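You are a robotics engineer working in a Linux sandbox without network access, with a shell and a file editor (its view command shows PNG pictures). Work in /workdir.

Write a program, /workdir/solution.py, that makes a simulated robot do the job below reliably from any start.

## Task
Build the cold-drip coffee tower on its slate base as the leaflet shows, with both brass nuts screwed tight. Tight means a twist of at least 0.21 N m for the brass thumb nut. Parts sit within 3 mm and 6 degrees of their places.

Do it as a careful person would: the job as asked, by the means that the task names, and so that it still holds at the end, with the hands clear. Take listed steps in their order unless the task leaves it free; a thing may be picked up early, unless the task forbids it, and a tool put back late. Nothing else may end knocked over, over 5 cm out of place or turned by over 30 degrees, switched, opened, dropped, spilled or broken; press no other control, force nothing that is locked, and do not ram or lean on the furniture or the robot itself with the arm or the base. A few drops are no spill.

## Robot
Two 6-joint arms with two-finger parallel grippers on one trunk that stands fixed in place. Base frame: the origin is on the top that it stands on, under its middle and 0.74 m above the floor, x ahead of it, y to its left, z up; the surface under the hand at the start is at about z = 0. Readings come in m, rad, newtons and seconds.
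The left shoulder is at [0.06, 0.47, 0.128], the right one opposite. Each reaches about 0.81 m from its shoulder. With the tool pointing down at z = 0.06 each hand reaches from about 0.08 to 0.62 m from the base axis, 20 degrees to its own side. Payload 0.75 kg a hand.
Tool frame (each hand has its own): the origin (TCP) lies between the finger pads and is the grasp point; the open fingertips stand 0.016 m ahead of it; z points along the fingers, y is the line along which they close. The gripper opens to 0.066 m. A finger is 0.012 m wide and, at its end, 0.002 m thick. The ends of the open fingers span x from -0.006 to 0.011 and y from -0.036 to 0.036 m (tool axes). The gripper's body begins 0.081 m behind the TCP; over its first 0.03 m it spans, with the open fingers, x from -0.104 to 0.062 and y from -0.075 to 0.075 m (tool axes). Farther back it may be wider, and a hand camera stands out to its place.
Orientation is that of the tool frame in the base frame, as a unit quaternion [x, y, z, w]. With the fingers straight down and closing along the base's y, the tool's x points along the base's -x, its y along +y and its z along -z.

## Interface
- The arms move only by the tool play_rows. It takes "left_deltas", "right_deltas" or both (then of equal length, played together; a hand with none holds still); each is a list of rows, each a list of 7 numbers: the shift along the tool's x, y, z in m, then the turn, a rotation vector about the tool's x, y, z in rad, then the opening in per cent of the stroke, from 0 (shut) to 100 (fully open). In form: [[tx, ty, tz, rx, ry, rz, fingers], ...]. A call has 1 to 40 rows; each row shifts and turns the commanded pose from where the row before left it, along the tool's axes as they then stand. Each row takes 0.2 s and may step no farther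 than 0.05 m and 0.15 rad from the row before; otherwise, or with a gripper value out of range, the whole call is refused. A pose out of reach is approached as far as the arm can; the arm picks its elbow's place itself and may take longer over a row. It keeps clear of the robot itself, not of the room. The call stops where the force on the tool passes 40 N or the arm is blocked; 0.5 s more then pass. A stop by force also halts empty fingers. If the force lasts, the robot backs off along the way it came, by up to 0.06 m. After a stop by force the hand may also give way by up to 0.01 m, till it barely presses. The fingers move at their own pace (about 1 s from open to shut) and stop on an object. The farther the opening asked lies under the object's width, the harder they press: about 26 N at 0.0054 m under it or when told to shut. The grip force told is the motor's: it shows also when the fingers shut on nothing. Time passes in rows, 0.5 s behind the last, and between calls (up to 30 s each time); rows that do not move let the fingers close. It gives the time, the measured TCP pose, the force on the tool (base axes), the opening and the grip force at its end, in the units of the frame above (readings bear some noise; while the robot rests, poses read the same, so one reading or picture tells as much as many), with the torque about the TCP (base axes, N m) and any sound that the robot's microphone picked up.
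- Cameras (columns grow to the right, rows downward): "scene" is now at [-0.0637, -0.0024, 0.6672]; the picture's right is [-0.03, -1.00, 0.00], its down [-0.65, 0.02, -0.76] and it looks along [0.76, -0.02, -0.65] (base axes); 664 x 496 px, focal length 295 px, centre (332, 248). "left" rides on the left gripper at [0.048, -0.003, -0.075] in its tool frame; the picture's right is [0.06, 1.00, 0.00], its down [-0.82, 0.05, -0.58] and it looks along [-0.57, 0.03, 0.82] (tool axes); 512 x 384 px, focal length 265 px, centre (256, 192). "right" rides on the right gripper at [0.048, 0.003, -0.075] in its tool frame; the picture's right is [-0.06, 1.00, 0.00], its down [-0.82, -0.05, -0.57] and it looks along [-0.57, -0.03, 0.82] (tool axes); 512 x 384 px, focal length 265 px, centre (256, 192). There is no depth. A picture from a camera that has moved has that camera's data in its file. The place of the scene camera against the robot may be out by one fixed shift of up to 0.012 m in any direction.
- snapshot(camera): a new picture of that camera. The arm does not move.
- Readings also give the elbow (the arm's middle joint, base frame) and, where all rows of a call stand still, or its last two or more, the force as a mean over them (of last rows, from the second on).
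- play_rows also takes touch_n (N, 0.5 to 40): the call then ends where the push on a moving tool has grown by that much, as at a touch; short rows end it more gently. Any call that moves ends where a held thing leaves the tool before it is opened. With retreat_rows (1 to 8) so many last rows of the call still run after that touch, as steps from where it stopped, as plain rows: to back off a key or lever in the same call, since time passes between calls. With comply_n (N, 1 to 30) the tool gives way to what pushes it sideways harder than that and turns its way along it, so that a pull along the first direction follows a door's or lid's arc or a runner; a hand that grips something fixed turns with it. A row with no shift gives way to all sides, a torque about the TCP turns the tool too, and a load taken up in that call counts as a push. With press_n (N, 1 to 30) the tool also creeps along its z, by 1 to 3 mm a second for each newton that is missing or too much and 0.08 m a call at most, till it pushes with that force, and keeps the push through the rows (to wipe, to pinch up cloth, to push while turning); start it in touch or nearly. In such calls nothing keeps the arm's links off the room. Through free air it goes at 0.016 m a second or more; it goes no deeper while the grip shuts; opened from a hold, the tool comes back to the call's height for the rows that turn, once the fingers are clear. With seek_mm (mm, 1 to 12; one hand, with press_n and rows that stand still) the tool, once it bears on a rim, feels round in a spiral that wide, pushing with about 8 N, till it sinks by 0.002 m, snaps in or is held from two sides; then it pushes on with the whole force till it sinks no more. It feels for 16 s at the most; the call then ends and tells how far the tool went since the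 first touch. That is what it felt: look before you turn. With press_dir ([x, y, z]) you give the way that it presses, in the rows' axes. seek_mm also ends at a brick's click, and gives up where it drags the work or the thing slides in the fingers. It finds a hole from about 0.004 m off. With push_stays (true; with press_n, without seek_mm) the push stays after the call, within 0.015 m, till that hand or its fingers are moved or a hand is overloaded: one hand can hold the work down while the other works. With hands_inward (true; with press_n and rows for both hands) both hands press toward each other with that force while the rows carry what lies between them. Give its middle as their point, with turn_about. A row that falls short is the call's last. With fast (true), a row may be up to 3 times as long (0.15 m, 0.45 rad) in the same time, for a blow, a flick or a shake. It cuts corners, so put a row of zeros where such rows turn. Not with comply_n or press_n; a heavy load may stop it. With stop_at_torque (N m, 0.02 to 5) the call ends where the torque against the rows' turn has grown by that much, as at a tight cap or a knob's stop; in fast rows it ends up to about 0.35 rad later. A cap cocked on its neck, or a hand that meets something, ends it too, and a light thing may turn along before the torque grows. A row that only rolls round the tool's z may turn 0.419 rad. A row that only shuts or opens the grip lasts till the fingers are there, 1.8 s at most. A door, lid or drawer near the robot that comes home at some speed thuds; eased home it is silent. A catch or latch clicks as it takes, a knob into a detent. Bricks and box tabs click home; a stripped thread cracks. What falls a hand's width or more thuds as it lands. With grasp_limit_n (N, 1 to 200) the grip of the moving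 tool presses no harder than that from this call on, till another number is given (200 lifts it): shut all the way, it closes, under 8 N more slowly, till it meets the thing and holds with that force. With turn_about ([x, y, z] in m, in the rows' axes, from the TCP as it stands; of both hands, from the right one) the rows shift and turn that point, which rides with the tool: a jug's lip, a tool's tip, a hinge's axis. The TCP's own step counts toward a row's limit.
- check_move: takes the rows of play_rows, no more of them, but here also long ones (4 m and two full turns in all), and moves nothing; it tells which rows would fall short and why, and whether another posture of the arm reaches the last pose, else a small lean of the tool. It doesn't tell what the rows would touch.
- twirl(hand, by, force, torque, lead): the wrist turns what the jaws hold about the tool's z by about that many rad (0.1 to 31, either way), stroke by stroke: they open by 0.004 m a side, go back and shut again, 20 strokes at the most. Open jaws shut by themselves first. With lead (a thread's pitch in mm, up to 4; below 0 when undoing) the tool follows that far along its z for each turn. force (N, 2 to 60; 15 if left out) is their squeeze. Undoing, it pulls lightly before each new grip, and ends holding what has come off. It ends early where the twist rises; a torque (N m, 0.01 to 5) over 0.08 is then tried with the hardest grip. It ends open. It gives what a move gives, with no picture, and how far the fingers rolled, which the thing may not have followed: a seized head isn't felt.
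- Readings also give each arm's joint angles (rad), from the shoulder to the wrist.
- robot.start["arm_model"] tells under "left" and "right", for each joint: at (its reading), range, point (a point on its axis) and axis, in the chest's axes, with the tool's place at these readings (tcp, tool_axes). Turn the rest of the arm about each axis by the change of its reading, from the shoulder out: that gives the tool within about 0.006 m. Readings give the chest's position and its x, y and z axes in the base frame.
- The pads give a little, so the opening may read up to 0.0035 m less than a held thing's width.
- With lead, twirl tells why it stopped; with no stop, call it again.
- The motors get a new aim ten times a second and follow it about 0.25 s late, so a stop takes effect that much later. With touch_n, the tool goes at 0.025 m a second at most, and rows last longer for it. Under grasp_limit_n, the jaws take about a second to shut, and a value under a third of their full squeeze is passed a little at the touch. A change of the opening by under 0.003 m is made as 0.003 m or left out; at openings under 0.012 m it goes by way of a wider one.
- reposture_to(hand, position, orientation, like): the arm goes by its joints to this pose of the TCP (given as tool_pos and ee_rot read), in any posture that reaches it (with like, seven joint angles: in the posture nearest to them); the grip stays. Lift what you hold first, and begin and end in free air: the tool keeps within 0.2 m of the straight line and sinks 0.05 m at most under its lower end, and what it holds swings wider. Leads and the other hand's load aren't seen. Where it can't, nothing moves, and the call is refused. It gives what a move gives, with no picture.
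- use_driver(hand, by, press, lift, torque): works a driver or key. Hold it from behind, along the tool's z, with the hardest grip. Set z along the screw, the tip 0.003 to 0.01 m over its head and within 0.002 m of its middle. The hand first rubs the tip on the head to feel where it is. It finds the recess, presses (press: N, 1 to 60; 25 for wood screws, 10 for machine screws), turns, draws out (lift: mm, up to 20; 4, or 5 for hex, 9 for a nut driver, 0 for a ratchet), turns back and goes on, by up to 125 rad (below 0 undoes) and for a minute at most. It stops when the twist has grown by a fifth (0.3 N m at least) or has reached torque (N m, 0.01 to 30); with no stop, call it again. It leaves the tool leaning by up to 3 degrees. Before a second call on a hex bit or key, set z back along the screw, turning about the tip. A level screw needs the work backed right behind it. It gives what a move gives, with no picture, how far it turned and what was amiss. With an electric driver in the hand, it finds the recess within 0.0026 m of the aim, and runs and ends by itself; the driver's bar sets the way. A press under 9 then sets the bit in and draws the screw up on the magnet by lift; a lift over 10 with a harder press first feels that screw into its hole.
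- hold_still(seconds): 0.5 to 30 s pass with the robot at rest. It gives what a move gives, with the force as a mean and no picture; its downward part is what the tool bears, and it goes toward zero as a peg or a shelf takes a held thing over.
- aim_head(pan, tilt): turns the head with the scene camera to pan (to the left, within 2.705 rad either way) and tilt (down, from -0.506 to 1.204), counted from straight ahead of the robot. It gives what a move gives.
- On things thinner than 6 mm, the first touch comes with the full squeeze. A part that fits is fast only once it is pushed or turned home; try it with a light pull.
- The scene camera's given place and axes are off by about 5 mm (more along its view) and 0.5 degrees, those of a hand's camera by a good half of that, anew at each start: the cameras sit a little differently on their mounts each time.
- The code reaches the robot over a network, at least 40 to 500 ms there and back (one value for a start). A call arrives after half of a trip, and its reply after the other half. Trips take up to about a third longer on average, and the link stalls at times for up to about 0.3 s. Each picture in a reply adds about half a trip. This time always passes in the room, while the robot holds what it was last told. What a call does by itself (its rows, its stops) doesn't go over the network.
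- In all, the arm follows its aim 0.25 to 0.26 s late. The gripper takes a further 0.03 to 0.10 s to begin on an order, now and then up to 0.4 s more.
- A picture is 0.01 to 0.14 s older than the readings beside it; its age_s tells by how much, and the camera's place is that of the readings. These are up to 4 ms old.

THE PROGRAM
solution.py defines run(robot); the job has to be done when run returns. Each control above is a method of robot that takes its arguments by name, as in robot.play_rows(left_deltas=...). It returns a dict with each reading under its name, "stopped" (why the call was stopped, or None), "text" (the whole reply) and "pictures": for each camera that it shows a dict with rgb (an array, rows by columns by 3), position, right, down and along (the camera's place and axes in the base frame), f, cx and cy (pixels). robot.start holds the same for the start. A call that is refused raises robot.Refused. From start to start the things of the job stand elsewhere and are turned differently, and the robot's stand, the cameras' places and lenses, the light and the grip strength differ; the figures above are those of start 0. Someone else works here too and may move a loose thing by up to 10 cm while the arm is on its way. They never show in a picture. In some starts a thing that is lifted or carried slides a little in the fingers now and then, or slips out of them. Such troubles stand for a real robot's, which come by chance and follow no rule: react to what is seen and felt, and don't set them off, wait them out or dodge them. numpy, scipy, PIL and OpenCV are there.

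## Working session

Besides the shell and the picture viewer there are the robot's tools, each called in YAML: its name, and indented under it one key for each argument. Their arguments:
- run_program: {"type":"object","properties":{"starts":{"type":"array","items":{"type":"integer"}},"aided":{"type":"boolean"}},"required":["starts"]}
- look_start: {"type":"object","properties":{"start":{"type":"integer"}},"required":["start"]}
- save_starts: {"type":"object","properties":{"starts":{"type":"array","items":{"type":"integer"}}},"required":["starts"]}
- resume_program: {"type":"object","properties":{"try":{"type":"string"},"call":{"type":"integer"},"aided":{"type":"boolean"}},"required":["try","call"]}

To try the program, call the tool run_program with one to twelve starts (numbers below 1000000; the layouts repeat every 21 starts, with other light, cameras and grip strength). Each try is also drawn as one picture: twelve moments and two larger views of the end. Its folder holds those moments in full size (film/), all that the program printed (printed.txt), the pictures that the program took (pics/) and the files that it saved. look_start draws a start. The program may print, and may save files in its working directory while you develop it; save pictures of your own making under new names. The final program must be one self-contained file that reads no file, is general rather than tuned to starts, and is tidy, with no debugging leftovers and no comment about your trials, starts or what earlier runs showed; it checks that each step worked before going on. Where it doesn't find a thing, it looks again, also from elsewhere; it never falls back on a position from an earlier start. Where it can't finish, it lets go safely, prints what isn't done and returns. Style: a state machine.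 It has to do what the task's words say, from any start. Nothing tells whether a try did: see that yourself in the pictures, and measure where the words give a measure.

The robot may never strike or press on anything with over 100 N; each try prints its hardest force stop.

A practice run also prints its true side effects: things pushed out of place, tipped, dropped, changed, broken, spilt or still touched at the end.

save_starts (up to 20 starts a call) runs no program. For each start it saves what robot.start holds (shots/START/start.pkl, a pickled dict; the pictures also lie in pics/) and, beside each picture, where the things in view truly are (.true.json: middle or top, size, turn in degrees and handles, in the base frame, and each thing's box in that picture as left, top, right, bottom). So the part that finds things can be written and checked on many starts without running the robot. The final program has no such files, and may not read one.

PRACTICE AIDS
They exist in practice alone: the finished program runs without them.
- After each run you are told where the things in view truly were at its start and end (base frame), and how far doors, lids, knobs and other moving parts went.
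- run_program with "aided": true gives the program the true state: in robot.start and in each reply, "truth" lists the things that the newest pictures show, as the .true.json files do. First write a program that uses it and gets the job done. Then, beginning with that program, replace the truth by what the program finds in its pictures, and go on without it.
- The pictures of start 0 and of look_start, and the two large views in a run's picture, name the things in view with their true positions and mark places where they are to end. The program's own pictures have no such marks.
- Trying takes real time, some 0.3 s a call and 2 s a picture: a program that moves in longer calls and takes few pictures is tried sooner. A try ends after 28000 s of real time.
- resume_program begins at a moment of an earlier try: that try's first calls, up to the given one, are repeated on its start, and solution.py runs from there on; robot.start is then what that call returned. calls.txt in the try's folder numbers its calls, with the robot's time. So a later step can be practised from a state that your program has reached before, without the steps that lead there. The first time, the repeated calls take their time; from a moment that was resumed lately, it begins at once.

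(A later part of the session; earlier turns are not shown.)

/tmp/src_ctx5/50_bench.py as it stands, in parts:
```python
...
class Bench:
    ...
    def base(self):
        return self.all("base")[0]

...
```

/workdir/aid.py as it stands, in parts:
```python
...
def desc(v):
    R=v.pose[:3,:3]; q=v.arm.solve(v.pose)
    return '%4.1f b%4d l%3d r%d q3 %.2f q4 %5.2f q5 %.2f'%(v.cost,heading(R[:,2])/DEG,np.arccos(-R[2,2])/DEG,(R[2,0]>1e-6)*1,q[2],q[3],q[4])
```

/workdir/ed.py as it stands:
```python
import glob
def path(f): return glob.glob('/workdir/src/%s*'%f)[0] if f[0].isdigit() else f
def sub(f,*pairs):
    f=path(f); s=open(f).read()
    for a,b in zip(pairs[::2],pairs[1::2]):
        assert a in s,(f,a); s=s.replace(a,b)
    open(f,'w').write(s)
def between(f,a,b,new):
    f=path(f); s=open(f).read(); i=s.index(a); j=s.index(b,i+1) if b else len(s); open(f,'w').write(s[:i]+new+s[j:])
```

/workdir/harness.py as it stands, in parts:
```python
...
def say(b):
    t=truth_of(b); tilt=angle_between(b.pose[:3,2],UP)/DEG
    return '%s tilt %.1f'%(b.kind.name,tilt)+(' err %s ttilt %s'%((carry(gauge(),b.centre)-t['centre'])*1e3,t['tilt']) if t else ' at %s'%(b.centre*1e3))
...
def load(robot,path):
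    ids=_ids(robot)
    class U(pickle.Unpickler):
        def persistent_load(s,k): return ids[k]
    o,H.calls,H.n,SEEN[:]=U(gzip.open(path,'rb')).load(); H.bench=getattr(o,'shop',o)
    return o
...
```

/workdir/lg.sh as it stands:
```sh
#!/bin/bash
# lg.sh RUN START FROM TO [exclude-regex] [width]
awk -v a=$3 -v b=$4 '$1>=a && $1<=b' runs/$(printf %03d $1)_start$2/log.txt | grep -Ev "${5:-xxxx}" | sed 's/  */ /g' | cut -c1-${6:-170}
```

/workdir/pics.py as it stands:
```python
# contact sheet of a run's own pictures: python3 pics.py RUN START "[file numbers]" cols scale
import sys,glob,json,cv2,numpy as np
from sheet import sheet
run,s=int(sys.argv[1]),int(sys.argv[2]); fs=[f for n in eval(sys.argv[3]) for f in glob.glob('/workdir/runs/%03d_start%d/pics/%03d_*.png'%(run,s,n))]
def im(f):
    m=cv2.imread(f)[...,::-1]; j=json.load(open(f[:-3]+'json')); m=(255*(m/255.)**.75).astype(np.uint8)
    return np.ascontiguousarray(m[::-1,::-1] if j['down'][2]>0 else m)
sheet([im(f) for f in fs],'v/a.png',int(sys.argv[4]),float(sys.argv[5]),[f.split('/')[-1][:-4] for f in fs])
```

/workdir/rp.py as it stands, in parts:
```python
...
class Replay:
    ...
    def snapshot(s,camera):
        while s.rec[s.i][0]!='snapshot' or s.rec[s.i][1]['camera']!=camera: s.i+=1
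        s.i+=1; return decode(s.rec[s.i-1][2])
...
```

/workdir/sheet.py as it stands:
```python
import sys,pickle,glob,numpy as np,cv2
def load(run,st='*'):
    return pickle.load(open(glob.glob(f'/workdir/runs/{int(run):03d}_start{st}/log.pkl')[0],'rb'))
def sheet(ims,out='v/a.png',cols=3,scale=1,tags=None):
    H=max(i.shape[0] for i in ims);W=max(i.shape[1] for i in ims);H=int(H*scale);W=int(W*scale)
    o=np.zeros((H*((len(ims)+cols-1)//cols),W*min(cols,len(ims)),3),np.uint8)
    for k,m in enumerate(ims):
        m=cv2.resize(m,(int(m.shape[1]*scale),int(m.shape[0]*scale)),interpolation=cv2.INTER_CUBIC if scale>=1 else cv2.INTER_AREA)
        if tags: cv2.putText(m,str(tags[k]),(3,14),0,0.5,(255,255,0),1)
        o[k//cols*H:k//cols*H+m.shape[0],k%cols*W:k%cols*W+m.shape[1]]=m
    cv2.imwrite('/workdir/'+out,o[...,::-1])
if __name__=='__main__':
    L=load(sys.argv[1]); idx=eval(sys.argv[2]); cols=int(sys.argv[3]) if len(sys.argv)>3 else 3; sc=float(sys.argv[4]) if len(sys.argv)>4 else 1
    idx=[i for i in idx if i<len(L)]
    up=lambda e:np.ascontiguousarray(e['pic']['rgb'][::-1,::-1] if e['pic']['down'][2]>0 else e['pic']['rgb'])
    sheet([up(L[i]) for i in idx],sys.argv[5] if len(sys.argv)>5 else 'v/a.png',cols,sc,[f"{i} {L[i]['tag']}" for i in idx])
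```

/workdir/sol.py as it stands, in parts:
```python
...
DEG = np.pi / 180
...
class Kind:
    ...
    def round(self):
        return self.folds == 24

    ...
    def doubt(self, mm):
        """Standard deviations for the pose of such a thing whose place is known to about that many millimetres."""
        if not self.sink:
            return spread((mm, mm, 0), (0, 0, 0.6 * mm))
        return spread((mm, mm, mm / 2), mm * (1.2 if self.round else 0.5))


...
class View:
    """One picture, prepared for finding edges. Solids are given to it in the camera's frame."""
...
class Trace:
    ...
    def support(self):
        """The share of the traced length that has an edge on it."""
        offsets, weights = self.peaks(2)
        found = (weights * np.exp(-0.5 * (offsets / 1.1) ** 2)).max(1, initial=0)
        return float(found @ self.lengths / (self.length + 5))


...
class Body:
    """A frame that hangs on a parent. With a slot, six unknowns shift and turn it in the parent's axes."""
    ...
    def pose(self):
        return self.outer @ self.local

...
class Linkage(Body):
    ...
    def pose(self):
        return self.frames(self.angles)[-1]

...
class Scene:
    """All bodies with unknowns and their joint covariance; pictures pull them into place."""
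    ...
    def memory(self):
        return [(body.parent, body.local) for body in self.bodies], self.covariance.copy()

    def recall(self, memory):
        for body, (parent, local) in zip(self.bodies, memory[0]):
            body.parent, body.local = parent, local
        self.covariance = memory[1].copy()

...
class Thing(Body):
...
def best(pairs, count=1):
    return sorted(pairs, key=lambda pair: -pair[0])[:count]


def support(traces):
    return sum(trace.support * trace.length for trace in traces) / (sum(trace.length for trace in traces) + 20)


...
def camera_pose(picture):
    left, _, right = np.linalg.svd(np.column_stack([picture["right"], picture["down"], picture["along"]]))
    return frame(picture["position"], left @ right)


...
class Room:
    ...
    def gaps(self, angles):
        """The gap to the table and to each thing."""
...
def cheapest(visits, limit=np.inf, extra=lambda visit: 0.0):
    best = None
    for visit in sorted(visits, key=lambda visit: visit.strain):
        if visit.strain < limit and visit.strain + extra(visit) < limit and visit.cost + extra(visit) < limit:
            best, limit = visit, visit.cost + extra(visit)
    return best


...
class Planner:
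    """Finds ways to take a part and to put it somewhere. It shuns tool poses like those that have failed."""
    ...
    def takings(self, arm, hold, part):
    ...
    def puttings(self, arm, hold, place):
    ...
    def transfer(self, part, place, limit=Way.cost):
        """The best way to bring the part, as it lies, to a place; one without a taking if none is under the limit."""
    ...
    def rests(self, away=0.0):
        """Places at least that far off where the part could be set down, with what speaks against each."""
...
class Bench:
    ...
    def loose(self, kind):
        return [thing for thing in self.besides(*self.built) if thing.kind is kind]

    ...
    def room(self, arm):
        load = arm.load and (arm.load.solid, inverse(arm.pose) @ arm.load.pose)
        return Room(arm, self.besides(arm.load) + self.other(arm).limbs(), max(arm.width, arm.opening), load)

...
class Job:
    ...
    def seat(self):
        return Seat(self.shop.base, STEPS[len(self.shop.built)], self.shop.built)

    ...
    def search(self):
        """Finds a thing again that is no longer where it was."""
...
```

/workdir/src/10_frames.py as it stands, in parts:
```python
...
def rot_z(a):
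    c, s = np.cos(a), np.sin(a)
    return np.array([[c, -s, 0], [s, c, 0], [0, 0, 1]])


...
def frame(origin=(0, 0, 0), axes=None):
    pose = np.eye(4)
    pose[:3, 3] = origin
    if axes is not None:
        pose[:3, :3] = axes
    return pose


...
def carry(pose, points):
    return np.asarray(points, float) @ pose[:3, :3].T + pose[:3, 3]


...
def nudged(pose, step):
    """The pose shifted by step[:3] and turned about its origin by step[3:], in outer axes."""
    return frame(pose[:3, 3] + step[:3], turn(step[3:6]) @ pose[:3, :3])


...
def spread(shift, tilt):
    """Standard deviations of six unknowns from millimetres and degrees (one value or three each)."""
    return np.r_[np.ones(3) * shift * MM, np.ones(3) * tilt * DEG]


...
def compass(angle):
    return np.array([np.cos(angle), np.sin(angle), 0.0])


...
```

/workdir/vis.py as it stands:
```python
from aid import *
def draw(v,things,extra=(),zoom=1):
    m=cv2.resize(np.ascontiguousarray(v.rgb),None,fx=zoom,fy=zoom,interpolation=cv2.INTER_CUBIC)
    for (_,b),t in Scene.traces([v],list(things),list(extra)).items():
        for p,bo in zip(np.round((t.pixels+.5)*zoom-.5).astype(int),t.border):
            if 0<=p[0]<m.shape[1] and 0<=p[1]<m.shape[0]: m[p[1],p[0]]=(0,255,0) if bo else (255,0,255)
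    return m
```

```bash
cd /workdir && cat aid.py | tail -12; cat > u7.py <<'EOF'
from rp import *
j=load(Replay(37,57),'runs/037_start57/st/j322.pkl')
print(j.shop.base.pose[:2,3],j.shop.base.yaw/DEG,[(a.shoulder.local[:3,3]*1e3,a.joints.local/DEG) for a in j.shop.arms])
def show(j):
  for part in j.shop.loose(j.seat.kind):
    print(say(part),part.centre*1e3)
    p=Planner(j.shop.arms,part,j.shop.things); seat=j.seat
    for arm in j.shop.arms:
      for h in part.kind.holds:
        T=p.takings(arm,h,part); P=p.puttings(arm,h,seat); t=cheapest(T); q=cheapest(P)
        if T: print(arm.side,'hold %.1f'%h.cost,len(T),t and '%.1f '%t.strain+desc(t),'|',len(P),q and '%.1f '%q.strain+desc(q))
show(j)
j=load(Replay(37,57),'runs/037_start57/st/j224.pkl'); print([(a.shoulder.local[:3,3]*1e3,a.joints.local/DEG) for a in j.shop.arms]); show(j)
j=load(Replay(37,64),'runs/037_start64/st/j318.pkl'); print([(a.shoulder.local[:3,3]*1e3,a.joints.local/DEG) for a in j.shop.arms]); show(j)
EOF
export OMP_NUM_THREADS=1; python3 u7.py
```

```text
    return frame(c-KINDS[k].solid.centre)
def shot_truth(s):
    T={}
    for c in ('scene','left','right'):
        for t in json.load(open(f'/workdir/shots/{s}/pics/000_{c}.true.json'))['things']: T[t['name'],tuple(t['centre'])]=t
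    return list(T.values())
def true_things(T): return [Thing(KINDS[kind_name(t['name'])],true_pose(t)) for t in T if 'yaw' in t and kind_name(t['name'])]
class Fake:
    def __init__(s,st): s.start=st
def desc(v):
    R=v.pose[:3,:3]; q=v.arm.solve(v.pose)
    return '%4.1f b%4d l%3d r%d q3 %.2f q4 %5.2f q5 %.2f'%(v.cost,heading(R[:,2])/DEG,np.arccos(-R[2,2])/DEG,(R[2,0]>1e-6)*1,q[2],q[3],q[4])
[0.4 0. ] 21.128106460024696 [(array([ 61.9, 471. , 116. ]), array([ 0.2, -1.5,  0.6,  1.4,  1.1,  3.2])), (array([  63.9, -453.6,  134.1]), array([ 0.5, -0.1, -0.1, -2. ,  1.3,  2.2]))]
post tilt 88.6 err [-0.3 -1.4 -5. ] ttilt 90 [ 601.  -322.3   21. ]
right hold 0.3 1 None | 2 0.2  0.5 b 111 l 58 r1 q3 1.64 q4  1.24 q5 1.01
right hold 0.5 1 None | 2 0.2  0.6 b 111 l 66 r1 q3 1.68 q4  1.42 q5 1.07
right hold 0.8 1 None | 2 0.3  0.6 b 111 l 75 r1 q3 1.71 q4  1.59 q5 1.17
right hold 1.2 1 None | 2 0.3  5.0 b 111 l 85 r1 q3 1.72 q4  1.74 q5 1.30
[(array([ 61.6, 470.8, 116. ]), array([ 0.2, -1.5,  0.6,  1.4,  1.1,  3.2])), (array([  60.8, -456.8,  129.3]), array([ 0.6,  0.5, -0.7, -2.1,  1.4,  2.6]))]
post tilt 91.1 err [-2.7  3.7 -7.2] ttilt 90 [ 601.9 -317.7   18.8]
right hold 4.3 1 None | 2 1.2  1.6 b 110 l 58 r0 q3 0.77 q4  1.06 q5 1.25
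right hold 0.3 1 None | 2 1.0  1.4 b 110 l 58 r1 q3 0.79 q4  1.07 q5 1.24
right hold 0.5 1 None | 2 0.7  1.1 b 110 l 66 r1 q3 0.87 q4  1.24 q5 1.24
right hold 0.8 1 None | 2 0.6  1.0 b 110 l 75 r1 q3 0.91 q4  1.42 q5 1.26
right hold 1.2 1 None | 2 None
post tilt 90.4 err [ 0.9 -6.5 -1.9] ttilt 90 [ 592.2 -280.    24.1]
right hold 0.3 1 0.5  8.2 b  11 l 32 r0 q3 1.58 q4 -0.12 q5 0.45 | 2 1.0  1.4 b 110 l 58 r1 q3 0.79 q4  1.07 q5 1.24
right hold 0.5 1 0.1  7.1 b  10 l 24 r0 q3 1.42 q4 -0.06 q5 0.68 | 2 0.7  1.1 b 110 l 66 r1 q3 0.87 q4  1.24 q5 1.24
right hold 0.8 1 0.1  6.0 b   6 l 15 r0 q3 1.22 q4 -0.03 q5 0.95 | 2 0.6  1.0 b 110 l 75 r1 q3 0.91 q4  1.42 q5 1.26
right hold 1.2 1 0.6  5.5 b  -8 l  5 r0 q3 0.94 q4 -0.01 q5 1.27 | 2 None
[(array([ 64.4, 476.4, 127.3]), array([-0.5, -0.2, -0.4,  1.3, -0.5, -4.7])), (array([  69.4, -462.7,  127.7]), array([-0.5, -0.3, -0.1,  1.2,  1.3, -5.1]))]
funnel tilt 3.5 err [0.8 0.1 0.9] ttilt 0 [668.1   1.9  15.9]
left hold 1.4 1 None | 8 0.3  3.2 b -18 l 57 r0 q3 1.38 q4  1.16 q5 0.67
left hold 0.2 1 None | 8 None
left hold 1.6 2 3.5  7.1 b -56 l 64 r0 q3 0.61 q4 -1.00 q5 0.46 | 8 1.1  7.2 b -33 l 62 r0 q3 1.57 q4  1.62 q5 0.37
left hold 0.4 2 None | 8 None
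left hold 2.0 2 None | 8 None
left hold 0.8 1 None | 8 None
right hold 1.3 1 None | 10 None
right hold 0.1 2 None | 8 None
right hold 1.4 1 None | 8 None
right hold 0.2 1 None | 8 None
right hold 1.6 2 3.0  5.1 b  60 l 63 r0 q3 0.62 q4  1.00 q5 0.53 | 8 None
right hold 0.4 2 None | 8 None
right hold 2.0 4 None | 10 None
right hold 0.8 4 None | 10 None
```

```bash
cd /workdir && cat > u8.py <<'EOF'
from rp import *
for c in (318,329):
  j=load(Replay(37,64),'runs/037_start64/st/j%d.pkl'%c); part=j.shop.loose(j.seat.kind)[0]; print(say(part),len(j.shunned),part.pose[:3,2]*57)
  p=Planner(j.shop.arms,part,j.shop.things); seat=j.seat
  for arm in j.shop.arms:
      for h in part.kind.holds:
        T=p.takings(arm,h,part)
        for t in T:
            g=[room().gaps(a) for a,(_,room) in zip(t.path,t.stages)]
            if min(x.min() for x in g)>-.008: print(arm.side,'hold %.1f'%h.cost,'%.1f '%t.strain+desc(t),[x.min().round(4)*1e3 for x in g],g[0]*1e3)
  for cost,rest in p.rests():
    a=p.transfer(part,rest); b=p.transfer(rest,seat)
    print(rest.centre*1e3,'%.1f %.1f'%(a.cost,b.cost),end='; ')
  print()
EOF
export OMP_NUM_THREADS=1; python3 u8.py;  ./lg.sh 37 64 318 330 "xx" 170
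```

```text
funnel tilt 3.5 err [0.8 0.1 0.9] ttilt 0 0 [-3.4  0.5 56.9]
left hold 1.6 3.5  7.1 b -56 l 64 r0 q3 0.61 q4 -1.00 q5 0.46 [np.float64(0.4), np.float64(8.200000000000001), np.float64(14.8), np.float64(35.4)] [ 0.4 83.9 24.5 35.4  9.9  7.2]
right hold 1.3 5.3  inf b  30 l 52 r0 q3 0.55 q4 -0.27 q5 0.52 [np.float64(1.5), np.float64(0.7), np.float64(-7.3), np.float64(1.5)] [ 16.9  14.9 103.2   1.5  44.2  26.    7.1]
right hold 0.1 4.1  inf b  45 l 51 r1 q3 0.59 q4  0.23 q5 0.50 [np.float64(-4.8999999999999995), np.float64(7.4), np.float64(19.599999999999998), np.float64(32.9)] [-4.9 30.1 26.8 42.  37.5 38.3 62.4 20.6  7.2]
right hold 1.6 3.0  5.1 b  60 l 63 r0 q3 0.62 q4  1.00 q5 0.53 [np.float64(2.3), np.float64(8.3), np.float64(30.4), np.float64(50.2)] [ 2.3 43.9 55.  59.1 76.4 81.7 31.4  7.2]
[330.  270.   14.8] 11.1 6.7; [ 310.  -300.    14.8] 8.2 16.0; [ 340.  -400.    14.8] 8.1 16.0; [330.  370.   14.8] 10.7 5.6; [240.  280.   14.8] 10.3 6.4; [ 480.  -420.    22.6] 7.1 16.0; [ 250.  -370.    14.8] 8.2 16.0; [240.  380.   14.8] 10.7 5.7; [ 390.  -150.    14.8] 16.0 16.0; [600.  -80.   14.8] 11.1 16.0; [450.  190.   22.8] 16.0 5.2; [380.   80.   14.8] 12.2 6.5; [360.  180.   14.8] 16.0 7.0; [490.  340.   22.8] 16.0 12.8; 
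funnel tilt 0.1 err [ 1.4 -2.7  0.4] ttilt 0 1 [-0.  -0.1 57. ]
right hold 0.1 6.4  inf b  31 l 50 r1 q3 0.53 q4 -0.21 q5 0.57 [np.float64(-3.7), np.float64(-5.1000000000000005), np.float64(-0.7), np.float64(6.4)] [ 0.4 16.4 61.7 33.   6.4 46.1 -3.7  7.2]
right hold 1.4 2.2  2.8 b  46 l 57 r0 q3 0.70 q4  0.43 q5 0.37 [np.float64(7.2), np.float64(8.4), np.float64(29.5), np.float64(39.6)] [13.3 35.4 71.8 93.  42.7 67.1 28.1  7.2]
[330.  270.   14.8] 16.0 6.6; [ 310.  -300.    14.8] 5.0 16.0; [ 340.  -400.    14.8] 5.0 16.0; [330.  370.   14.8] 16.0 5.6; [240.  280.   14.8] 16.0 6.2; [ 480.  -420.    22.6] 4.8 16.0; [ 250.  -370.    14.8] 5.2 16.0; [240.  380.   14.8] 16.0 5.7; [ 390.  -150.    14.8] 5.9 16.0; [600.  -80.   14.8] 6.2 16.0; [450.  190.   22.8] 16.0 5.2; [380.   80.   14.8] 16.0 6.4; [360.  180.   14.8] 16.0 7.0; [490.  340.   22.8] 16.0 12.8; 
 318 TRUTH MOVED amber glass carafe ([0.462, -0.02, 0.066], 0) -> [0.463, -0.021, 0.052] 0
 318 fit 71 sup 0.94 len 545
 318 fit 71 sup 0.76 len 2675 | 0.74 base tilt 0.0 err [-0.1 -0.5 0.2] ttilt 0
 318 fit 71 sup 0.86 len 548 | 0.86 carafe tilt 0.4 err [-1.2 0.4 0.4] ttilt 0
 318 ===== PLAN carafe pic 71 t 1078 cpu 208
 318 ACCEPT carafe tilt 0.4 err [-1.2 0.4 0.4] ttilt 0 miss [-0.2 -0.2 0.2] true miss [ 1. -1. -0.2]
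 318 PRINT The carafe is in place.
 318 ===== PLAN funnel pic 71 t 1078 cpu 208
 318 ===== TAKE funnel pic 71 t 1078 cpu 219
 318 WAY funnel tilt 3.5 err [0.8 0.1 0.9] ttilt 0 left 15.8 7.1 b -56 l 64 r0 q3 0.61 q4 -1.00 q5 0.46 Seat
 321 fit 72 sup 0.80 len 557
 321 fit 72 sup 0.81 len 788
 321 audit 72 funnel 0.49
 321 fit 72 sup 0.69 len 510 | 0.69 funnel tilt 0.4 err [ 1.5 -3. 0.3] ttilt 0
 323 fit 73 sup 0.59 len 674 | 0.59 funnel tilt 0.1 err [ 1.4 -2.7 0.4] ttilt 0
 325 nudge miss [ 0.8 0.7 0.9 -0.4 -0.6 0.2] z 38.1 F [-4.9 2. -1.4] lead [ 3.3 -7.8 2.7 -11.8 -1.7 12.6]
 325 PRINT TAKE: a straight move leaves the arm's reach
 325 ===== RECOVER funnel pic 73 t 1110 cpu 219
 326 grip 75.7 -> 65.7 force 0.0
 329 grip 43.9 -> 43.9 force 0.1
 329 ===== PLAN funnel pic 73 t 1118 cpu 219
 329 PRINT PLAN: there is no way to bring the funnel
 329 ===== RECOVER funnel pic 73 t 1118 cpu 227
```

```bash
cd /workdir && python3 pics.py 36 64 "[286,288,299,323]" 4 0.78; grep -h "ACCEPT" runs/03[457]_*/log.txt | python3 -c "
import sys,re,numpy as np,collections
D=collections.defaultdict(list)
for l in sys.stdin:
    m=re.search(r'ACCEPT (.*?) tilt ([\d.]+).*ttilt (\d+) miss \[(.*?)\] true miss \[(.*?)\]',l)
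    if m: D[m[1]].append([float(m[2]),float(m[3]),*map(float,m[4].split()),*map(float,m[5].split())])
np.set_printoptions(precision=1,suppress=True,linewidth=200)
for k,a in D.items():
    a=np.array(a); print('%-12s'%k,len(a),'tilt',np.sort(a[:,0])[-4:],'true',np.sort(a[:,1])[-2:],'xy',np.sort(np.hypot(a[:,2],a[:,3]))[-4:],'z',np.sort(a[:,4])[[0,1,-2,-1]],'true xy',np.sort(np.hypot(a[:,5],a[:,6]))[-2:])
"
```

```text
post         45 tilt [0.4 0.4 0.5 0.5] true [0. 0.] xy [2.6 2.6 2.7 2.8] z [-1.2 -1.   0.6  0.7] true xy [1.2 1.3]
carafe       22 tilt [0.6 0.7 1.4 2. ] true [2. 2.] xy [0.9 0.9 1.  1. ] z [-0.6 -0.6  0.4  0.7] true xy [1.4 1.4]
funnel       21 tilt [1.6 1.6 1.6 2. ] true [0. 0.] xy [2.2 2.3 2.3 2.8] z [-2.  -1.9  0.4  0.5] true xy [2.2 2.2]
wide shelf   21 tilt [0.4 0.5 0.5 0.6] true [0. 0.] xy [0.7 0.7 0.8 1. ] z [-0.2 -0.1  0.6  0.6] true xy [1.  1.4]
beaker       21 tilt [0.8 1.1 1.5 3.1] true [0. 0.] xy [1.1 1.2 1.4 1.7] z [-1.5 -1.3  0.1  0.3] true xy [2.  2.2]
sieve        21 tilt [0.8 0.9 0.9 1.2] true [0. 0.] xy [1.3 1.3 1.5 1.7] z [-1.  -0.3  0.4  0.5] true xy [2.2 2.8]
spreader     21 tilt [2.1 2.3 2.4 2.4] true [0. 0.] xy [1.9 2.  2.3 2.6] z [-1.6 -1.3 -0.   0.1] true xy [3.2 3.6]
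narrow shelf 21 tilt [0.3 0.3 0.3 0.3] true [0. 0.] xy [0.9 0.9 1.1 1.4] z [-0.1 -0.   0.9  1. ] true xy [1.4 1.4]
nut          42 tilt [0. 0. 0. 0.] true [0. 1.] xy [0.1 0.1 0.2 0.3] z [-7.7 -7.7 -6.7 -6.7] true xy [1.4 2.4]
dripper      21 tilt [1.5 2.  2.2 2.4] true [0. 0.] xy [1.  1.1 1.1 1.2] z [-0.4 -0.2  0.4  0.5] true xy [1.4 1.4]
globe        21 tilt [1.1 1.1 1.1 1.4] true [0. 0.] xy [1.3 1.5 1.5 1.6] z [-0.9 -0.9  0.8  0.9] true xy [2.  2.2]
stopper      21 tilt [2.  2.2 2.5 3. ] true [2. 3.] xy [1.3 1.3 1.6 1.8] z [-0.9 -0.8  0.5  1. ] true xy [2.2 2.8]
```

View /workdir/v/a.png

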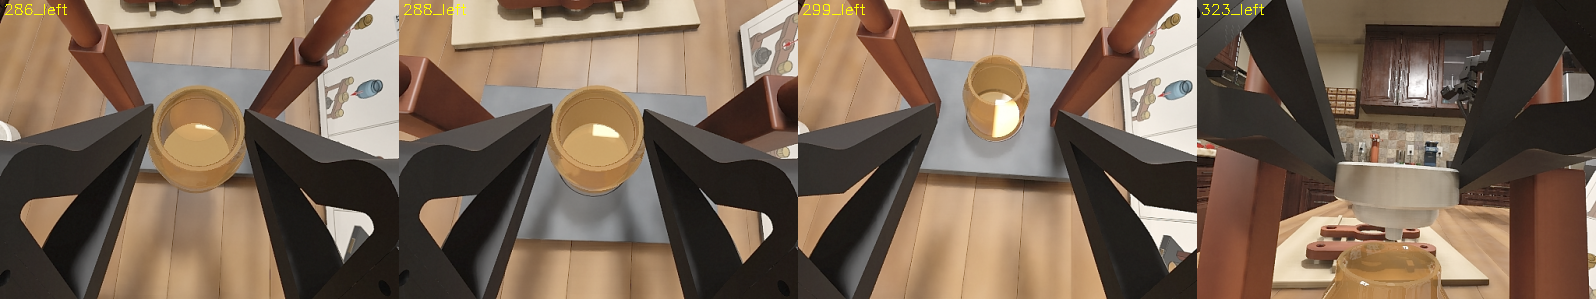

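```bash
cd /workdir && grep "ACCEPT spreader" runs/03[457]_*/log.txt | sed 's/.*runs.\(.*\).log.*true miss/\1/' | tr '\n' ' '; cat > u9.py <<'EOF'
from rp import *
import json,harness
os.chdir('/tmp/rp')
def pic(n):
    f=glob.glob('/workdir/runs/036_start64/pics/%03d_*.png'%n)[0]; j=json.load(open(f[:-3]+'json')); j['rgb']=cv2.imread(f)[...,::-1].copy(); return j
ims=[]
for n in (299,301,321,336,351,353):
    p=pic(n); res=[]
    for g in range(15):
        sc=Scene(); cam=sc.add(Body(None,camera_pose(p)),spread(8,3)); v=View(p,cam)
        base=Thing(KINDS['base'],frame((.461,-.066,0),rot_z(3*DEG))); B=[base]+[Thing(s.kind,base.pose@s.home) for s in STEPS[:2]]; car=Thing(KINDS['carafe'],base.pose@STEPS[2].home)
        t=sc.fit([v],B,[car],slide=45,rolls=range(-12,13,2),reaches=(12,7,4,2),guess=g); res.append((support(t.values()),(sc,v,B,car,t)))
    sh,(sc,v,B,car,t)=best(res)[0]; home=car.pose; sc.add(car,car.kind.doubt(2)); m=sc.memory(); print('\n',n,'%.2f'%sh,end=' ')
    out=[]
    for k in range(-1,6):
        sc.recall(m)
        if k>=0: car.local=nudged(home,np.r_[0,0,2.75*MM,compass(k*np.pi/3)*5.6*DEG])
        tr=sc.fit([v],[car],B)[v,car]; out.append((tr.support,'%.2f %s tilt %s'%(tr.support,(car.centre-carry(home,CARAFE.centre))*1e3,car.pose[:2,2]/DEG)))
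    print(out[0][1],'| best',best(out)[0][1])
EOF
export OMP_NUM_THREADS=1; python3 u9.py
```

```text
034_start23 [0.  0.  0.1] 034_start25 [1.  0.  0.1] 034_start27 [ 3.  -1.   0.1] 034_start28 [-1.   0.   0.1] 034_start29 [ 0.  -2.   0.1] 034_start43 [ 3.  -2.   0.1] 034_start45 [ 1.  -1.   0.1] 034_start56 [ 0.  -2.   0.1] 034_start60 [1.  0.  0.1] 035_start30 [1.  0.  0.1] 035_start32 [ 1.  -1.   0.1] 035_start34 [0.  0.  0.1] 035_start36 [1.  0.  0.1] 035_start37 [1.  0.  0.1] 035_start38 [1.  0.  0.1] 035_start40 [0.  1.  0.1] 035_start42 [-1.   0.   0.1] 035_start49 [ 1.  -1.   0.1] 035_start54 [-1.   2.   0.1] 037_start52 [ 0.  -1.   0.1] 037_start66 [-1.   1.   0.1] 
 299 0.66 0.79 [ 0.6 -0.7 -0.5] tilt [-0.1 -0. ] | best 0.79 [ 0.6 -0.7 -0.5] tilt [-0.1 -0. ]

 301 0.28 0.00 [0. 0. 0.] tilt [0. 0.] | best 0.00 [0. 0. 0.] tilt [0. 0.]

 321 0.51 0.73 [ 0.5  0.  -0. ] tilt [ 0.2 -0.1] | best 0.73 [ 0.5  0.  -0. ] tilt [ 0.2 -0.1]

 336 0.58 0.53 [-0.9  0.9  1.4] tilt [0.2 4.9] | best 0.53 [-0.9  0.9  1.4] tilt [0.2 4.9]

 351 0.58 0.32 [-0.9  0.6  0.1] tilt [-1.   0.1] | best 0.42 [0.6 2.8 2.5] tilt [0.3 8. ]

 353 0.53 0.32 [-0.7  0.7  0.2] tilt [-0.8  0.7] | best 0.36 [-3.1  0.7  2.6] tilt [-5.4 -3.5]
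```

```bash
cd /workdir && cat > fl.py <<'EOF'
# sideways miss (along the tool's bearing; + = foot is nearer the hand than aimed) during the last LOWER steps of a kind
import sys,re,glob,numpy as np
for f in sorted(glob.glob('runs/%s_*/log.txt'%sys.argv[1])):
    on=False
    for l in open(f):
        if '=====' in l:
            if on and o: print(f[5:16].replace('_start',':'),'l%d'%lean,*o[-5:])
            on='PUT '+sys.argv[2] in l; o=[]
        if on and 'PUTTING' in l: b,lean=map(int,re.search(r'b *(-?\d+) l *(\d+)',l).groups())
        m=re.search(r'(LOWER|ROCK) miss \[(.*?)\] z ([\d.]+) F \[(.*?)\]',l)
        if on and m:
            v=np.array(m[2].split(),float); F=np.array(m[4].split(),float); d=np.array([np.cos(b*np.pi/180),np.sin(b*np.pi/180)])
            o.append('%s(z%s dz%.0f a%.1f s%.1f F%.0f)'%(m[1][0],m[3],v[2],v[:2]@d,v[:2]@[-d[1],d[0]],F[2]))
EOF
python3 fl.py "03[57]" funnel
```

```text
035:30 l59 L(z82.4 dz-2 a-0.3 s-0.8 F2) L(z75.6 dz0 a-0.2 s-0.7 F2) L(z71.3 dz-0 a0.6 s0.2 F2) L(z68.8 dz-3 a-0.7 s-0.1 F4) L(z68.4 dz-8 a-2.7 s0.2 F7)
035:32 l61 L(z81.4 dz-0 a0.9 s0.9 F2) L(z74.9 dz1 a-0.7 s1.4 F2) L(z72.2 dz-1 a0.4 s0.3 F3) L(z69.0 dz-3 a-0.6 s0.6 F6) L(z68.9 dz-8 a-2.6 s0.5 F7)
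035:34 l56 L(z78.5 dz2 a0.9 s0.5 F1) L(z76.4 dz-1 a1.0 s-1.2 F3) L(z72.5 dz-2 a0.5 s0.3 F2) L(z69.1 dz-4 a-0.2 s0.5 F4) L(z68.6 dz-8 a-2.6 s-0.2 F9)
035:36 l55 L(z80.3 dz-0 a0.8 s0.5 F2) L(z75.2 dz-0 a0.2 s-0.1 F2) L(z71.1 dz-1 a-0.0 s0.3 F3) L(z69.0 dz-4 a-1.5 s0.6 F3) L(z68.7 dz-9 a-3.3 s0.6 F6)
035:37 l56 L(z83.3 dz-2 a0.3 s-0.0 F3) L(z76.6 dz0 a0.4 s0.2 F3) L(z72.0 dz-0 a0.7 s-0.9 F3) L(z69.0 dz-2 a-1.2 s-0.8 F4) L(z68.7 dz-7 a-2.6 s-1.0 F7)
035:38 l64 L(z80.0 dz1 a0.6 s-0.5 F2) L(z76.5 dz-1 a-0.1 s0.6 F2) L(z70.7 dz-0 a0.6 s0.6 F2) L(z68.4 dz-3 a-0.3 s0.4 F4) L(z68.3 dz-8 a-2.4 s0.4 F7)
035:40 l57 L(z85.2 dz-1 a-0.1 s0.0 F3) L(z80.6 dz-2 a0.4 s-0.6 F2) L(z75.1 dz-1 a0.4 s0.9 F2) L(z69.6 dz-1 a0.6 s0.9 F2) L(z68.7 dz-5 a-1.4 s0.4 F4)
035:42 l56 L(z81.8 dz-2 a0.5 s-0.7 F2) L(z72.4 dz2 a0.8 s-0.1 F3) L(z70.7 dz-1 a0.8 s-0.3 F3) L(z68.1 dz-4 a-1.6 s-0.3 F4) L(z67.2 dz-8 a-3.7 s-0.4 F7)
035:49 l56 L(z86.4 dz-2 a0.8 s0.4 F2) L(z80.4 dz-1 a-0.3 s-0.8 F2) L(z76.7 dz-2 a0.1 s0.1 F3) L(z69.7 dz0 a0.3 s1.1 F2) L(z69.2 dz-4 a-1.4 s-0.2 F3)
035:54 l56 L(z82.7 dz-2 a0.2 s0.6 F2) L(z75.7 dz0 a0.8 s-1.7 F2) L(z72.4 dz-2 a0.4 s-0.2 F3) L(z69.9 dz-4 a-1.3 s0.7 F7) L(z69.6 dz-9 a-3.4 s1.0 F9)
037:52 l41 L(z79.8 dz1 a0.4 s-0.7 F2) L(z76.5 dz-1 a-0.2 s-0.4 F3) L(z71.3 dz-1 a-1.1 s0.3 F2) L(z68.3 dz-3 a-2.2 s0.4 F5) L(z68.0 dz-7 a-4.4 s0.3 F9)
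037:66 l61 L(z79.4 dz0 a0.4 s-1.1 F2) L(z75.3 dz-0 a0.1 s-0.5 F3) L(z69.5 dz0 a-0.1 s-0.2 F2) L(z68.2 dz-3 a-0.9 s0.2 F5) L(z68.1 dz-8 a-3.0 s0.1 F8)
```

```bash
cd /workdir && n=$(ls runs/036_start64/pics | grep png | sort -n | tail -n +4 | grep -n "^323" | cut -d: -f1); c=$(grep snapshot runs/036_start64/calls.txt | sed -n "${n}p" | cut -d' ' -f1); sed -n "$((c-3)),$((c+14))p" runs/036_start64/calls.txt | tr '\n' ';'; python3 pics.py 36 64 "[319,321,323,336]" 2 1.2; cat runs/036_start64/pics/323*.json runs/036_start64/pics/336*.json
```

```text
280 935.8 s play_rows;281 936.1 s snapshot;282 940.5 s play_rows;283 940.9 s snapshot;284 944.2 s play_rows;285 946.8 s play_rows;286 949.5 s play_rows;287 952.2 s play_rows;288 954.8 s play_rows;289 957.5 s play_rows;290 960.2 s play_rows;291 962.9 s play_rows;292 964.1 s play_rows;293 965.8 s play_rows;294 969.7 s play_rows;295 970.0 s snapshot;296 979.5 s play_rows;297 980.9 s play_rows;{"position": [0.458, 0.0326, 0.1197], "right": [0.9979, 0.0624, -0.0166], "down": [0.0088, 0.1228, 0.9924], "along": [0.064, -0.9904, 0.122], "f": 264.7, "cx": 256.0, "cy": 192.0, "age_s": 0.035}{"position": [0.4466, 0.0937, 0.1248], "right": [0.9947, 0.1034, 0.0031], "down": [-0.0173, 0.1366, 0.9905], "along": [0.102, -0.9853, 0.1377], "f": 264.7, "cx": 256.0, "cy": 192.0, "age_s": 0.034}
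```

View /workdir/v/a.png

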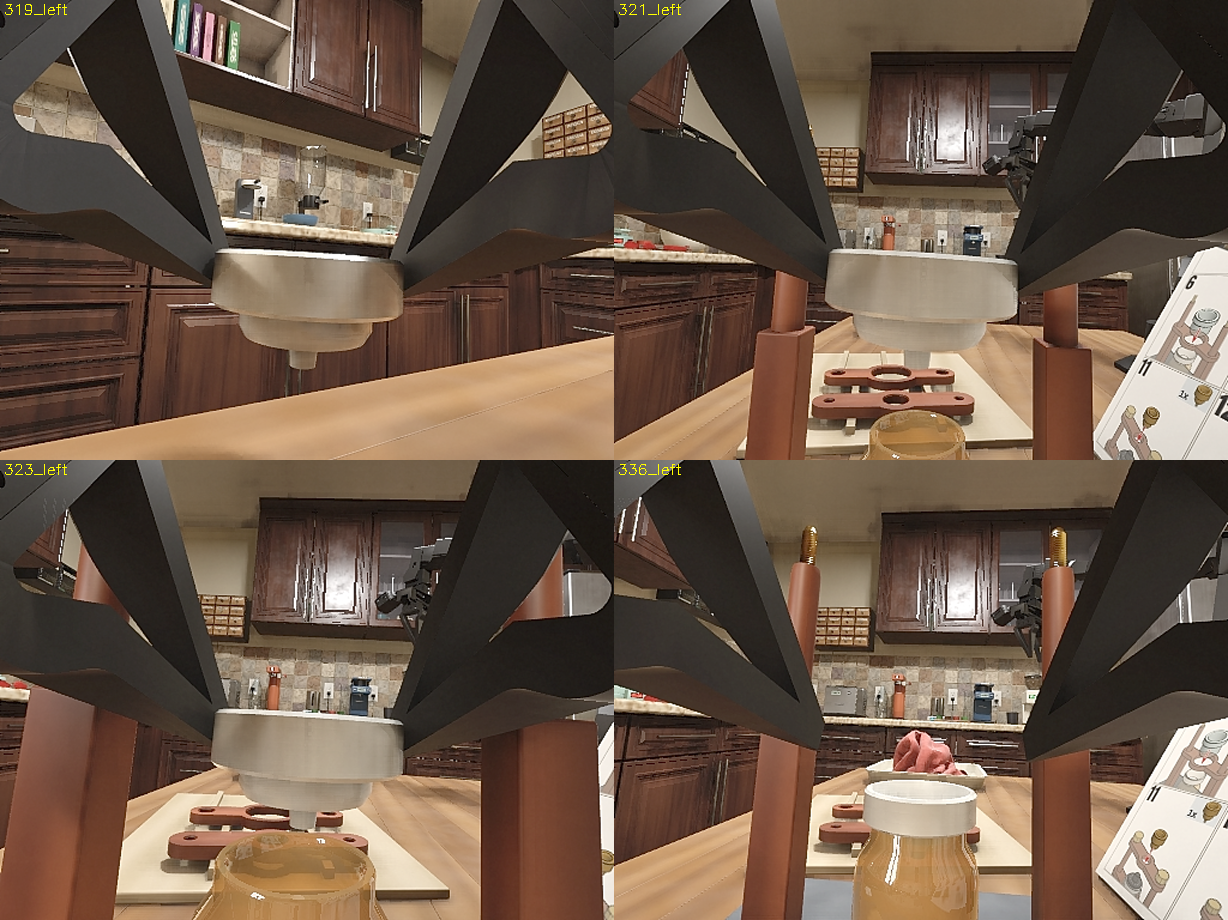

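```bash
cd /workdir && cat > solution.py <<'EOF'
import sys; sys.path.insert(0,'/workdir')
import ed
def run(robot):
    r=robot.snapshot(camera='left'); t=r['truth']; t=t['things'] if isinstance(t,dict) else t
    print([(x['name'][-6:],x['centre'],x.get('tilt')) for x in t if x['name'][-6:] in('funnel','carafe')],robot.start.get('left_force'),robot.start.get('left_joint angles'))
EOF
```

```text
(no output)
```

resume_program:
  try: "036_start64"
  call: 287
  aided: true

```text
start 64: the program ran to its end; ended at 953 s after 1 calls; force stops 0; side effects: cd funnel is still touched; picture: runs/038_start64/film.png
truly, at the start (base frame, m): slate tower base middle [0.509, -0.001, 0.013], turned -63.0 degrees; cherry post middle [0.541, -0.436, 0.026], turned 104.0 degrees; cherry post middle [0.529, -0.387, 0.026], turned 104.0 degrees; wide tower shelf middle [0.519, -0.317, 0.021], turned -166.0 degrees; narrow tower shelf middle [0.499, -0.24, 0.021], turned -166.0 degrees; amber glass carafe middle [0.413, 0.163, 0.04], turned -106.0 degrees; china funnel middle [0.66, -0.005, 0.015], turned 147.0 degrees; glass brewing beaker middle [0.437, 0.266, 0.032], turned 92.0 degrees; steel coffee sieve middle [0.527, 0.269, 0.029], turned 92.0 degrees; drip spreader middle [0.616, 0.174, 0.022], turned 92.0 degrees; brass dripper middle [0.524, 0.367, 0.031], turned 92.0 degrees; blue water globe middle [0.432, 0.39, 0.042], turned -73.0 degrees; cherry globe stopper middle [0.609, 0.37, 0.022], turned 92.0 degrees; brass thumb nut middle [0.613, 0.242, 0.017], turned 92.0 degrees; brass thumb nut middle [0.6, 0.292, 0.017], turned 55.0 degrees; coffee tower leaflet middle [0.217, -0.026, 0.133], turned 92.0 degrees
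truly, at the end (base frame, m): slate tower base middle [0.461, -0.063, 0.013], turned 4.0 degrees; cherry post middle [0.525, -0.058, 0.119], turned 3.0 degrees; cherry post middle [0.396, -0.068, 0.119], turned 3.0 degrees; wide tower shelf middle [0.519, -0.317, 0.021], turned -166.0 degrees; narrow tower shelf middle [0.499, -0.24, 0.021], turned -166.0 degrees; amber glass carafe middle [0.461, -0.064, 0.052], turned -118.0 degrees; china funnel middle [0.461, -0.061, 0.098], turned 91.0 degrees; glass brewing beaker middle [0.437, 0.266, 0.032], turned 92.0 degrees; steel coffee sieve middle [0.527, 0.269, 0.029], turned 92.0 degrees; blue water globe middle [0.432, 0.39, 0.042], turned -73.0 degrees; coffee tower leaflet middle [0.217, -0.026, 0.133], turned 92.0 degrees; tower frame board middle [0.522, -0.332, 0.008], turned 104.0 degrees; tower glassware board middle [0.522, 0.269, 0.021], turned 92.0 degrees; small red t-shirt middle [0.529, -0.73, 0.039], its own corners (two of the hem, then the upper outer ends) [[0.574, -0.723, 0.007], [0.533, -0.718, 0.005], [0.48, -0.659, 0.005], [0.552, -0.831, 0.005]], the middle of its top edge [0.476, -0.746, 0.011], 20% lying open; wash tray middle [0.525, -0.737, 0.016], turned 92.0 degrees
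[('carafe', [0.461, -0.064, 0.052], 0), ('funnel', [0.461, -0.061, 0.098], 1)] [-0.2, 0.5, 1.9] [0.728, 0.726, 0.0, 1.199, 1.244, 0.709, -1.625]
```

resume_program:
  try: "036_start64"
  call: 291
  aided: true

```text
start 64: the program ran to its end; ended at 964 s after 1 calls; force stops 0; side effects: cd funnel is still touched; picture: runs/039_start64/film.png
truly, at the start (base frame, m): slate tower base middle [0.509, -0.001, 0.013], turned -63.0 degrees; cherry post middle [0.541, -0.436, 0.026], turned 104.0 degrees; cherry post middle [0.529, -0.387, 0.026], turned 104.0 degrees; wide tower shelf middle [0.519, -0.317, 0.021], turned -166.0 degrees; narrow tower shelf middle [0.499, -0.24, 0.021], turned -166.0 degrees; amber glass carafe middle [0.413, 0.163, 0.04], turned -106.0 degrees; china funnel middle [0.66, -0.005, 0.015], turned 147.0 degrees; glass brewing beaker middle [0.437, 0.266, 0.032], turned 92.0 degrees; steel coffee sieve middle [0.527, 0.269, 0.029], turned 92.0 degrees; drip spreader middle [0.616, 0.174, 0.022], turned 92.0 degrees; brass dripper middle [0.524, 0.367, 0.031], turned 92.0 degrees; blue water globe middle [0.432, 0.39, 0.042], turned -73.0 degrees; cherry globe stopper middle [0.609, 0.37, 0.022], turned 92.0 degrees; brass thumb nut middle [0.613, 0.242, 0.017], turned 92.0 degrees; brass thumb nut middle [0.6, 0.292, 0.017], turned 55.0 degrees; coffee tower leaflet middle [0.217, -0.026, 0.133], turned 92.0 degrees
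truly, at the end (base frame, m): slate tower base middle [0.461, -0.063, 0.013], turned 4.0 degrees; cherry post middle [0.525, -0.058, 0.119], turned 3.0 degrees; cherry post middle [0.396, -0.068, 0.119], turned 3.0 degrees; wide tower shelf middle [0.519, -0.317, 0.021], turned -166.0 degrees; narrow tower shelf middle [0.499, -0.24, 0.021], turned -166.0 degrees; amber glass carafe middle [0.46, -0.062, 0.052], turned -119.0 degrees; china funnel middle [0.46, -0.061, 0.083], turned 92.0 degrees; glass brewing beaker middle [0.437, 0.266, 0.032], turned 92.0 degrees; steel coffee sieve middle [0.527, 0.269, 0.029], turned 92.0 degrees; blue water globe middle [0.432, 0.39, 0.042], turned -73.0 degrees; coffee tower leaflet middle [0.217, -0.026, 0.133], turned 92.0 degrees; tower frame board middle [0.522, -0.332, 0.008], turned 104.0 degrees; tower glassware board middle [0.522, 0.269, 0.021], turned 92.0 degrees; small red t-shirt middle [0.529, -0.73, 0.039], its own corners (two of the hem, then the upper outer ends) [[0.574, -0.723, 0.007], [0.533, -0.718, 0.005], [0.48, -0.659, 0.005], [0.552, -0.831, 0.005]], the middle of its top edge [0.476, -0.746, 0.011], 20% lying open; wash tray middle [0.525, -0.737, 0.016], turned 92.0 degrees
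[('carafe', [0.46, -0.062, 0.052], 0), ('funnel', [0.46, -0.061, 0.083], 1)] [2.8, -2.8, 5.8] [0.735, 0.735, 0.0, 1.246, 1.326, 0.661, -1.709]
```

resume_program:
  try: "036_start64"
  call: 293
  aided: true

```text
start 64: the program ran to its end; ended at 966 s after 1 calls; force stops 0; side effects: none; picture: runs/040_start64/film.png
truly, at the start (base frame, m): slate tower base middle [0.509, -0.001, 0.013], turned -63.0 degrees; cherry post middle [0.541, -0.436, 0.026], turned 104.0 degrees; cherry post middle [0.529, -0.387, 0.026], turned 104.0 degrees; wide tower shelf middle [0.519, -0.317, 0.021], turned -166.0 degrees; narrow tower shelf middle [0.499, -0.24, 0.021], turned -166.0 degrees; amber glass carafe middle [0.413, 0.163, 0.04], turned -106.0 degrees; china funnel middle [0.66, -0.005, 0.015], turned 147.0 degrees; glass brewing beaker middle [0.437, 0.266, 0.032], turned 92.0 degrees; steel coffee sieve middle [0.527, 0.269, 0.029], turned 92.0 degrees; drip spreader middle [0.616, 0.174, 0.022], turned 92.0 degrees; brass dripper middle [0.524, 0.367, 0.031], turned 92.0 degrees; blue water globe middle [0.432, 0.39, 0.042], turned -73.0 degrees; cherry globe stopper middle [0.609, 0.37, 0.022], turned 92.0 degrees; brass thumb nut middle [0.613, 0.242, 0.017], turned 92.0 degrees; brass thumb nut middle [0.6, 0.292, 0.017], turned 55.0 degrees; coffee tower leaflet middle [0.217, -0.026, 0.133], turned 92.0 degrees
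truly, at the end (base frame, m): slate tower base middle [0.461, -0.063, 0.013], turned 4.0 degrees; cherry post middle [0.525, -0.058, 0.119], turned 3.0 degrees; cherry post middle [0.396, -0.068, 0.119], turned 3.0 degrees; wide tower shelf middle [0.519, -0.317, 0.021], turned -166.0 degrees; narrow tower shelf middle [0.499, -0.24, 0.021], turned -166.0 degrees; amber glass carafe middle [0.46, -0.062, 0.052], turned -120.0 degrees; china funnel middle [0.46, -0.062, 0.083], turned 92.0 degrees; glass brewing beaker middle [0.437, 0.266, 0.032], turned 92.0 degrees; steel coffee sieve middle [0.527, 0.269, 0.029], turned 92.0 degrees; blue water globe middle [0.432, 0.39, 0.042], turned -73.0 degrees; coffee tower leaflet middle [0.217, -0.026, 0.133], turned 92.0 degrees; tower frame board middle [0.522, -0.332, 0.008], turned 104.0 degrees; tower glassware board middle [0.522, 0.269, 0.021], turned 92.0 degrees; small red t-shirt middle [0.529, -0.73, 0.039], its own corners (two of the hem, then the upper outer ends) [[0.574, -0.723, 0.007], [0.533, -0.718, 0.005], [0.48, -0.659, 0.005], [0.552, -0.831, 0.005]], the middle of its top edge [0.476, -0.746, 0.011], 20% lying open; wash tray middle [0.525, -0.737, 0.016], turned 92.0 degrees
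[('carafe', [0.46, -0.062, 0.052], 0), ('funnel', [0.46, -0.062, 0.083], 0)] [-1.5, 0.7, -0.6] [0.737, 0.735, 0.0, 1.243, 1.316, 0.661, -1.702]
```

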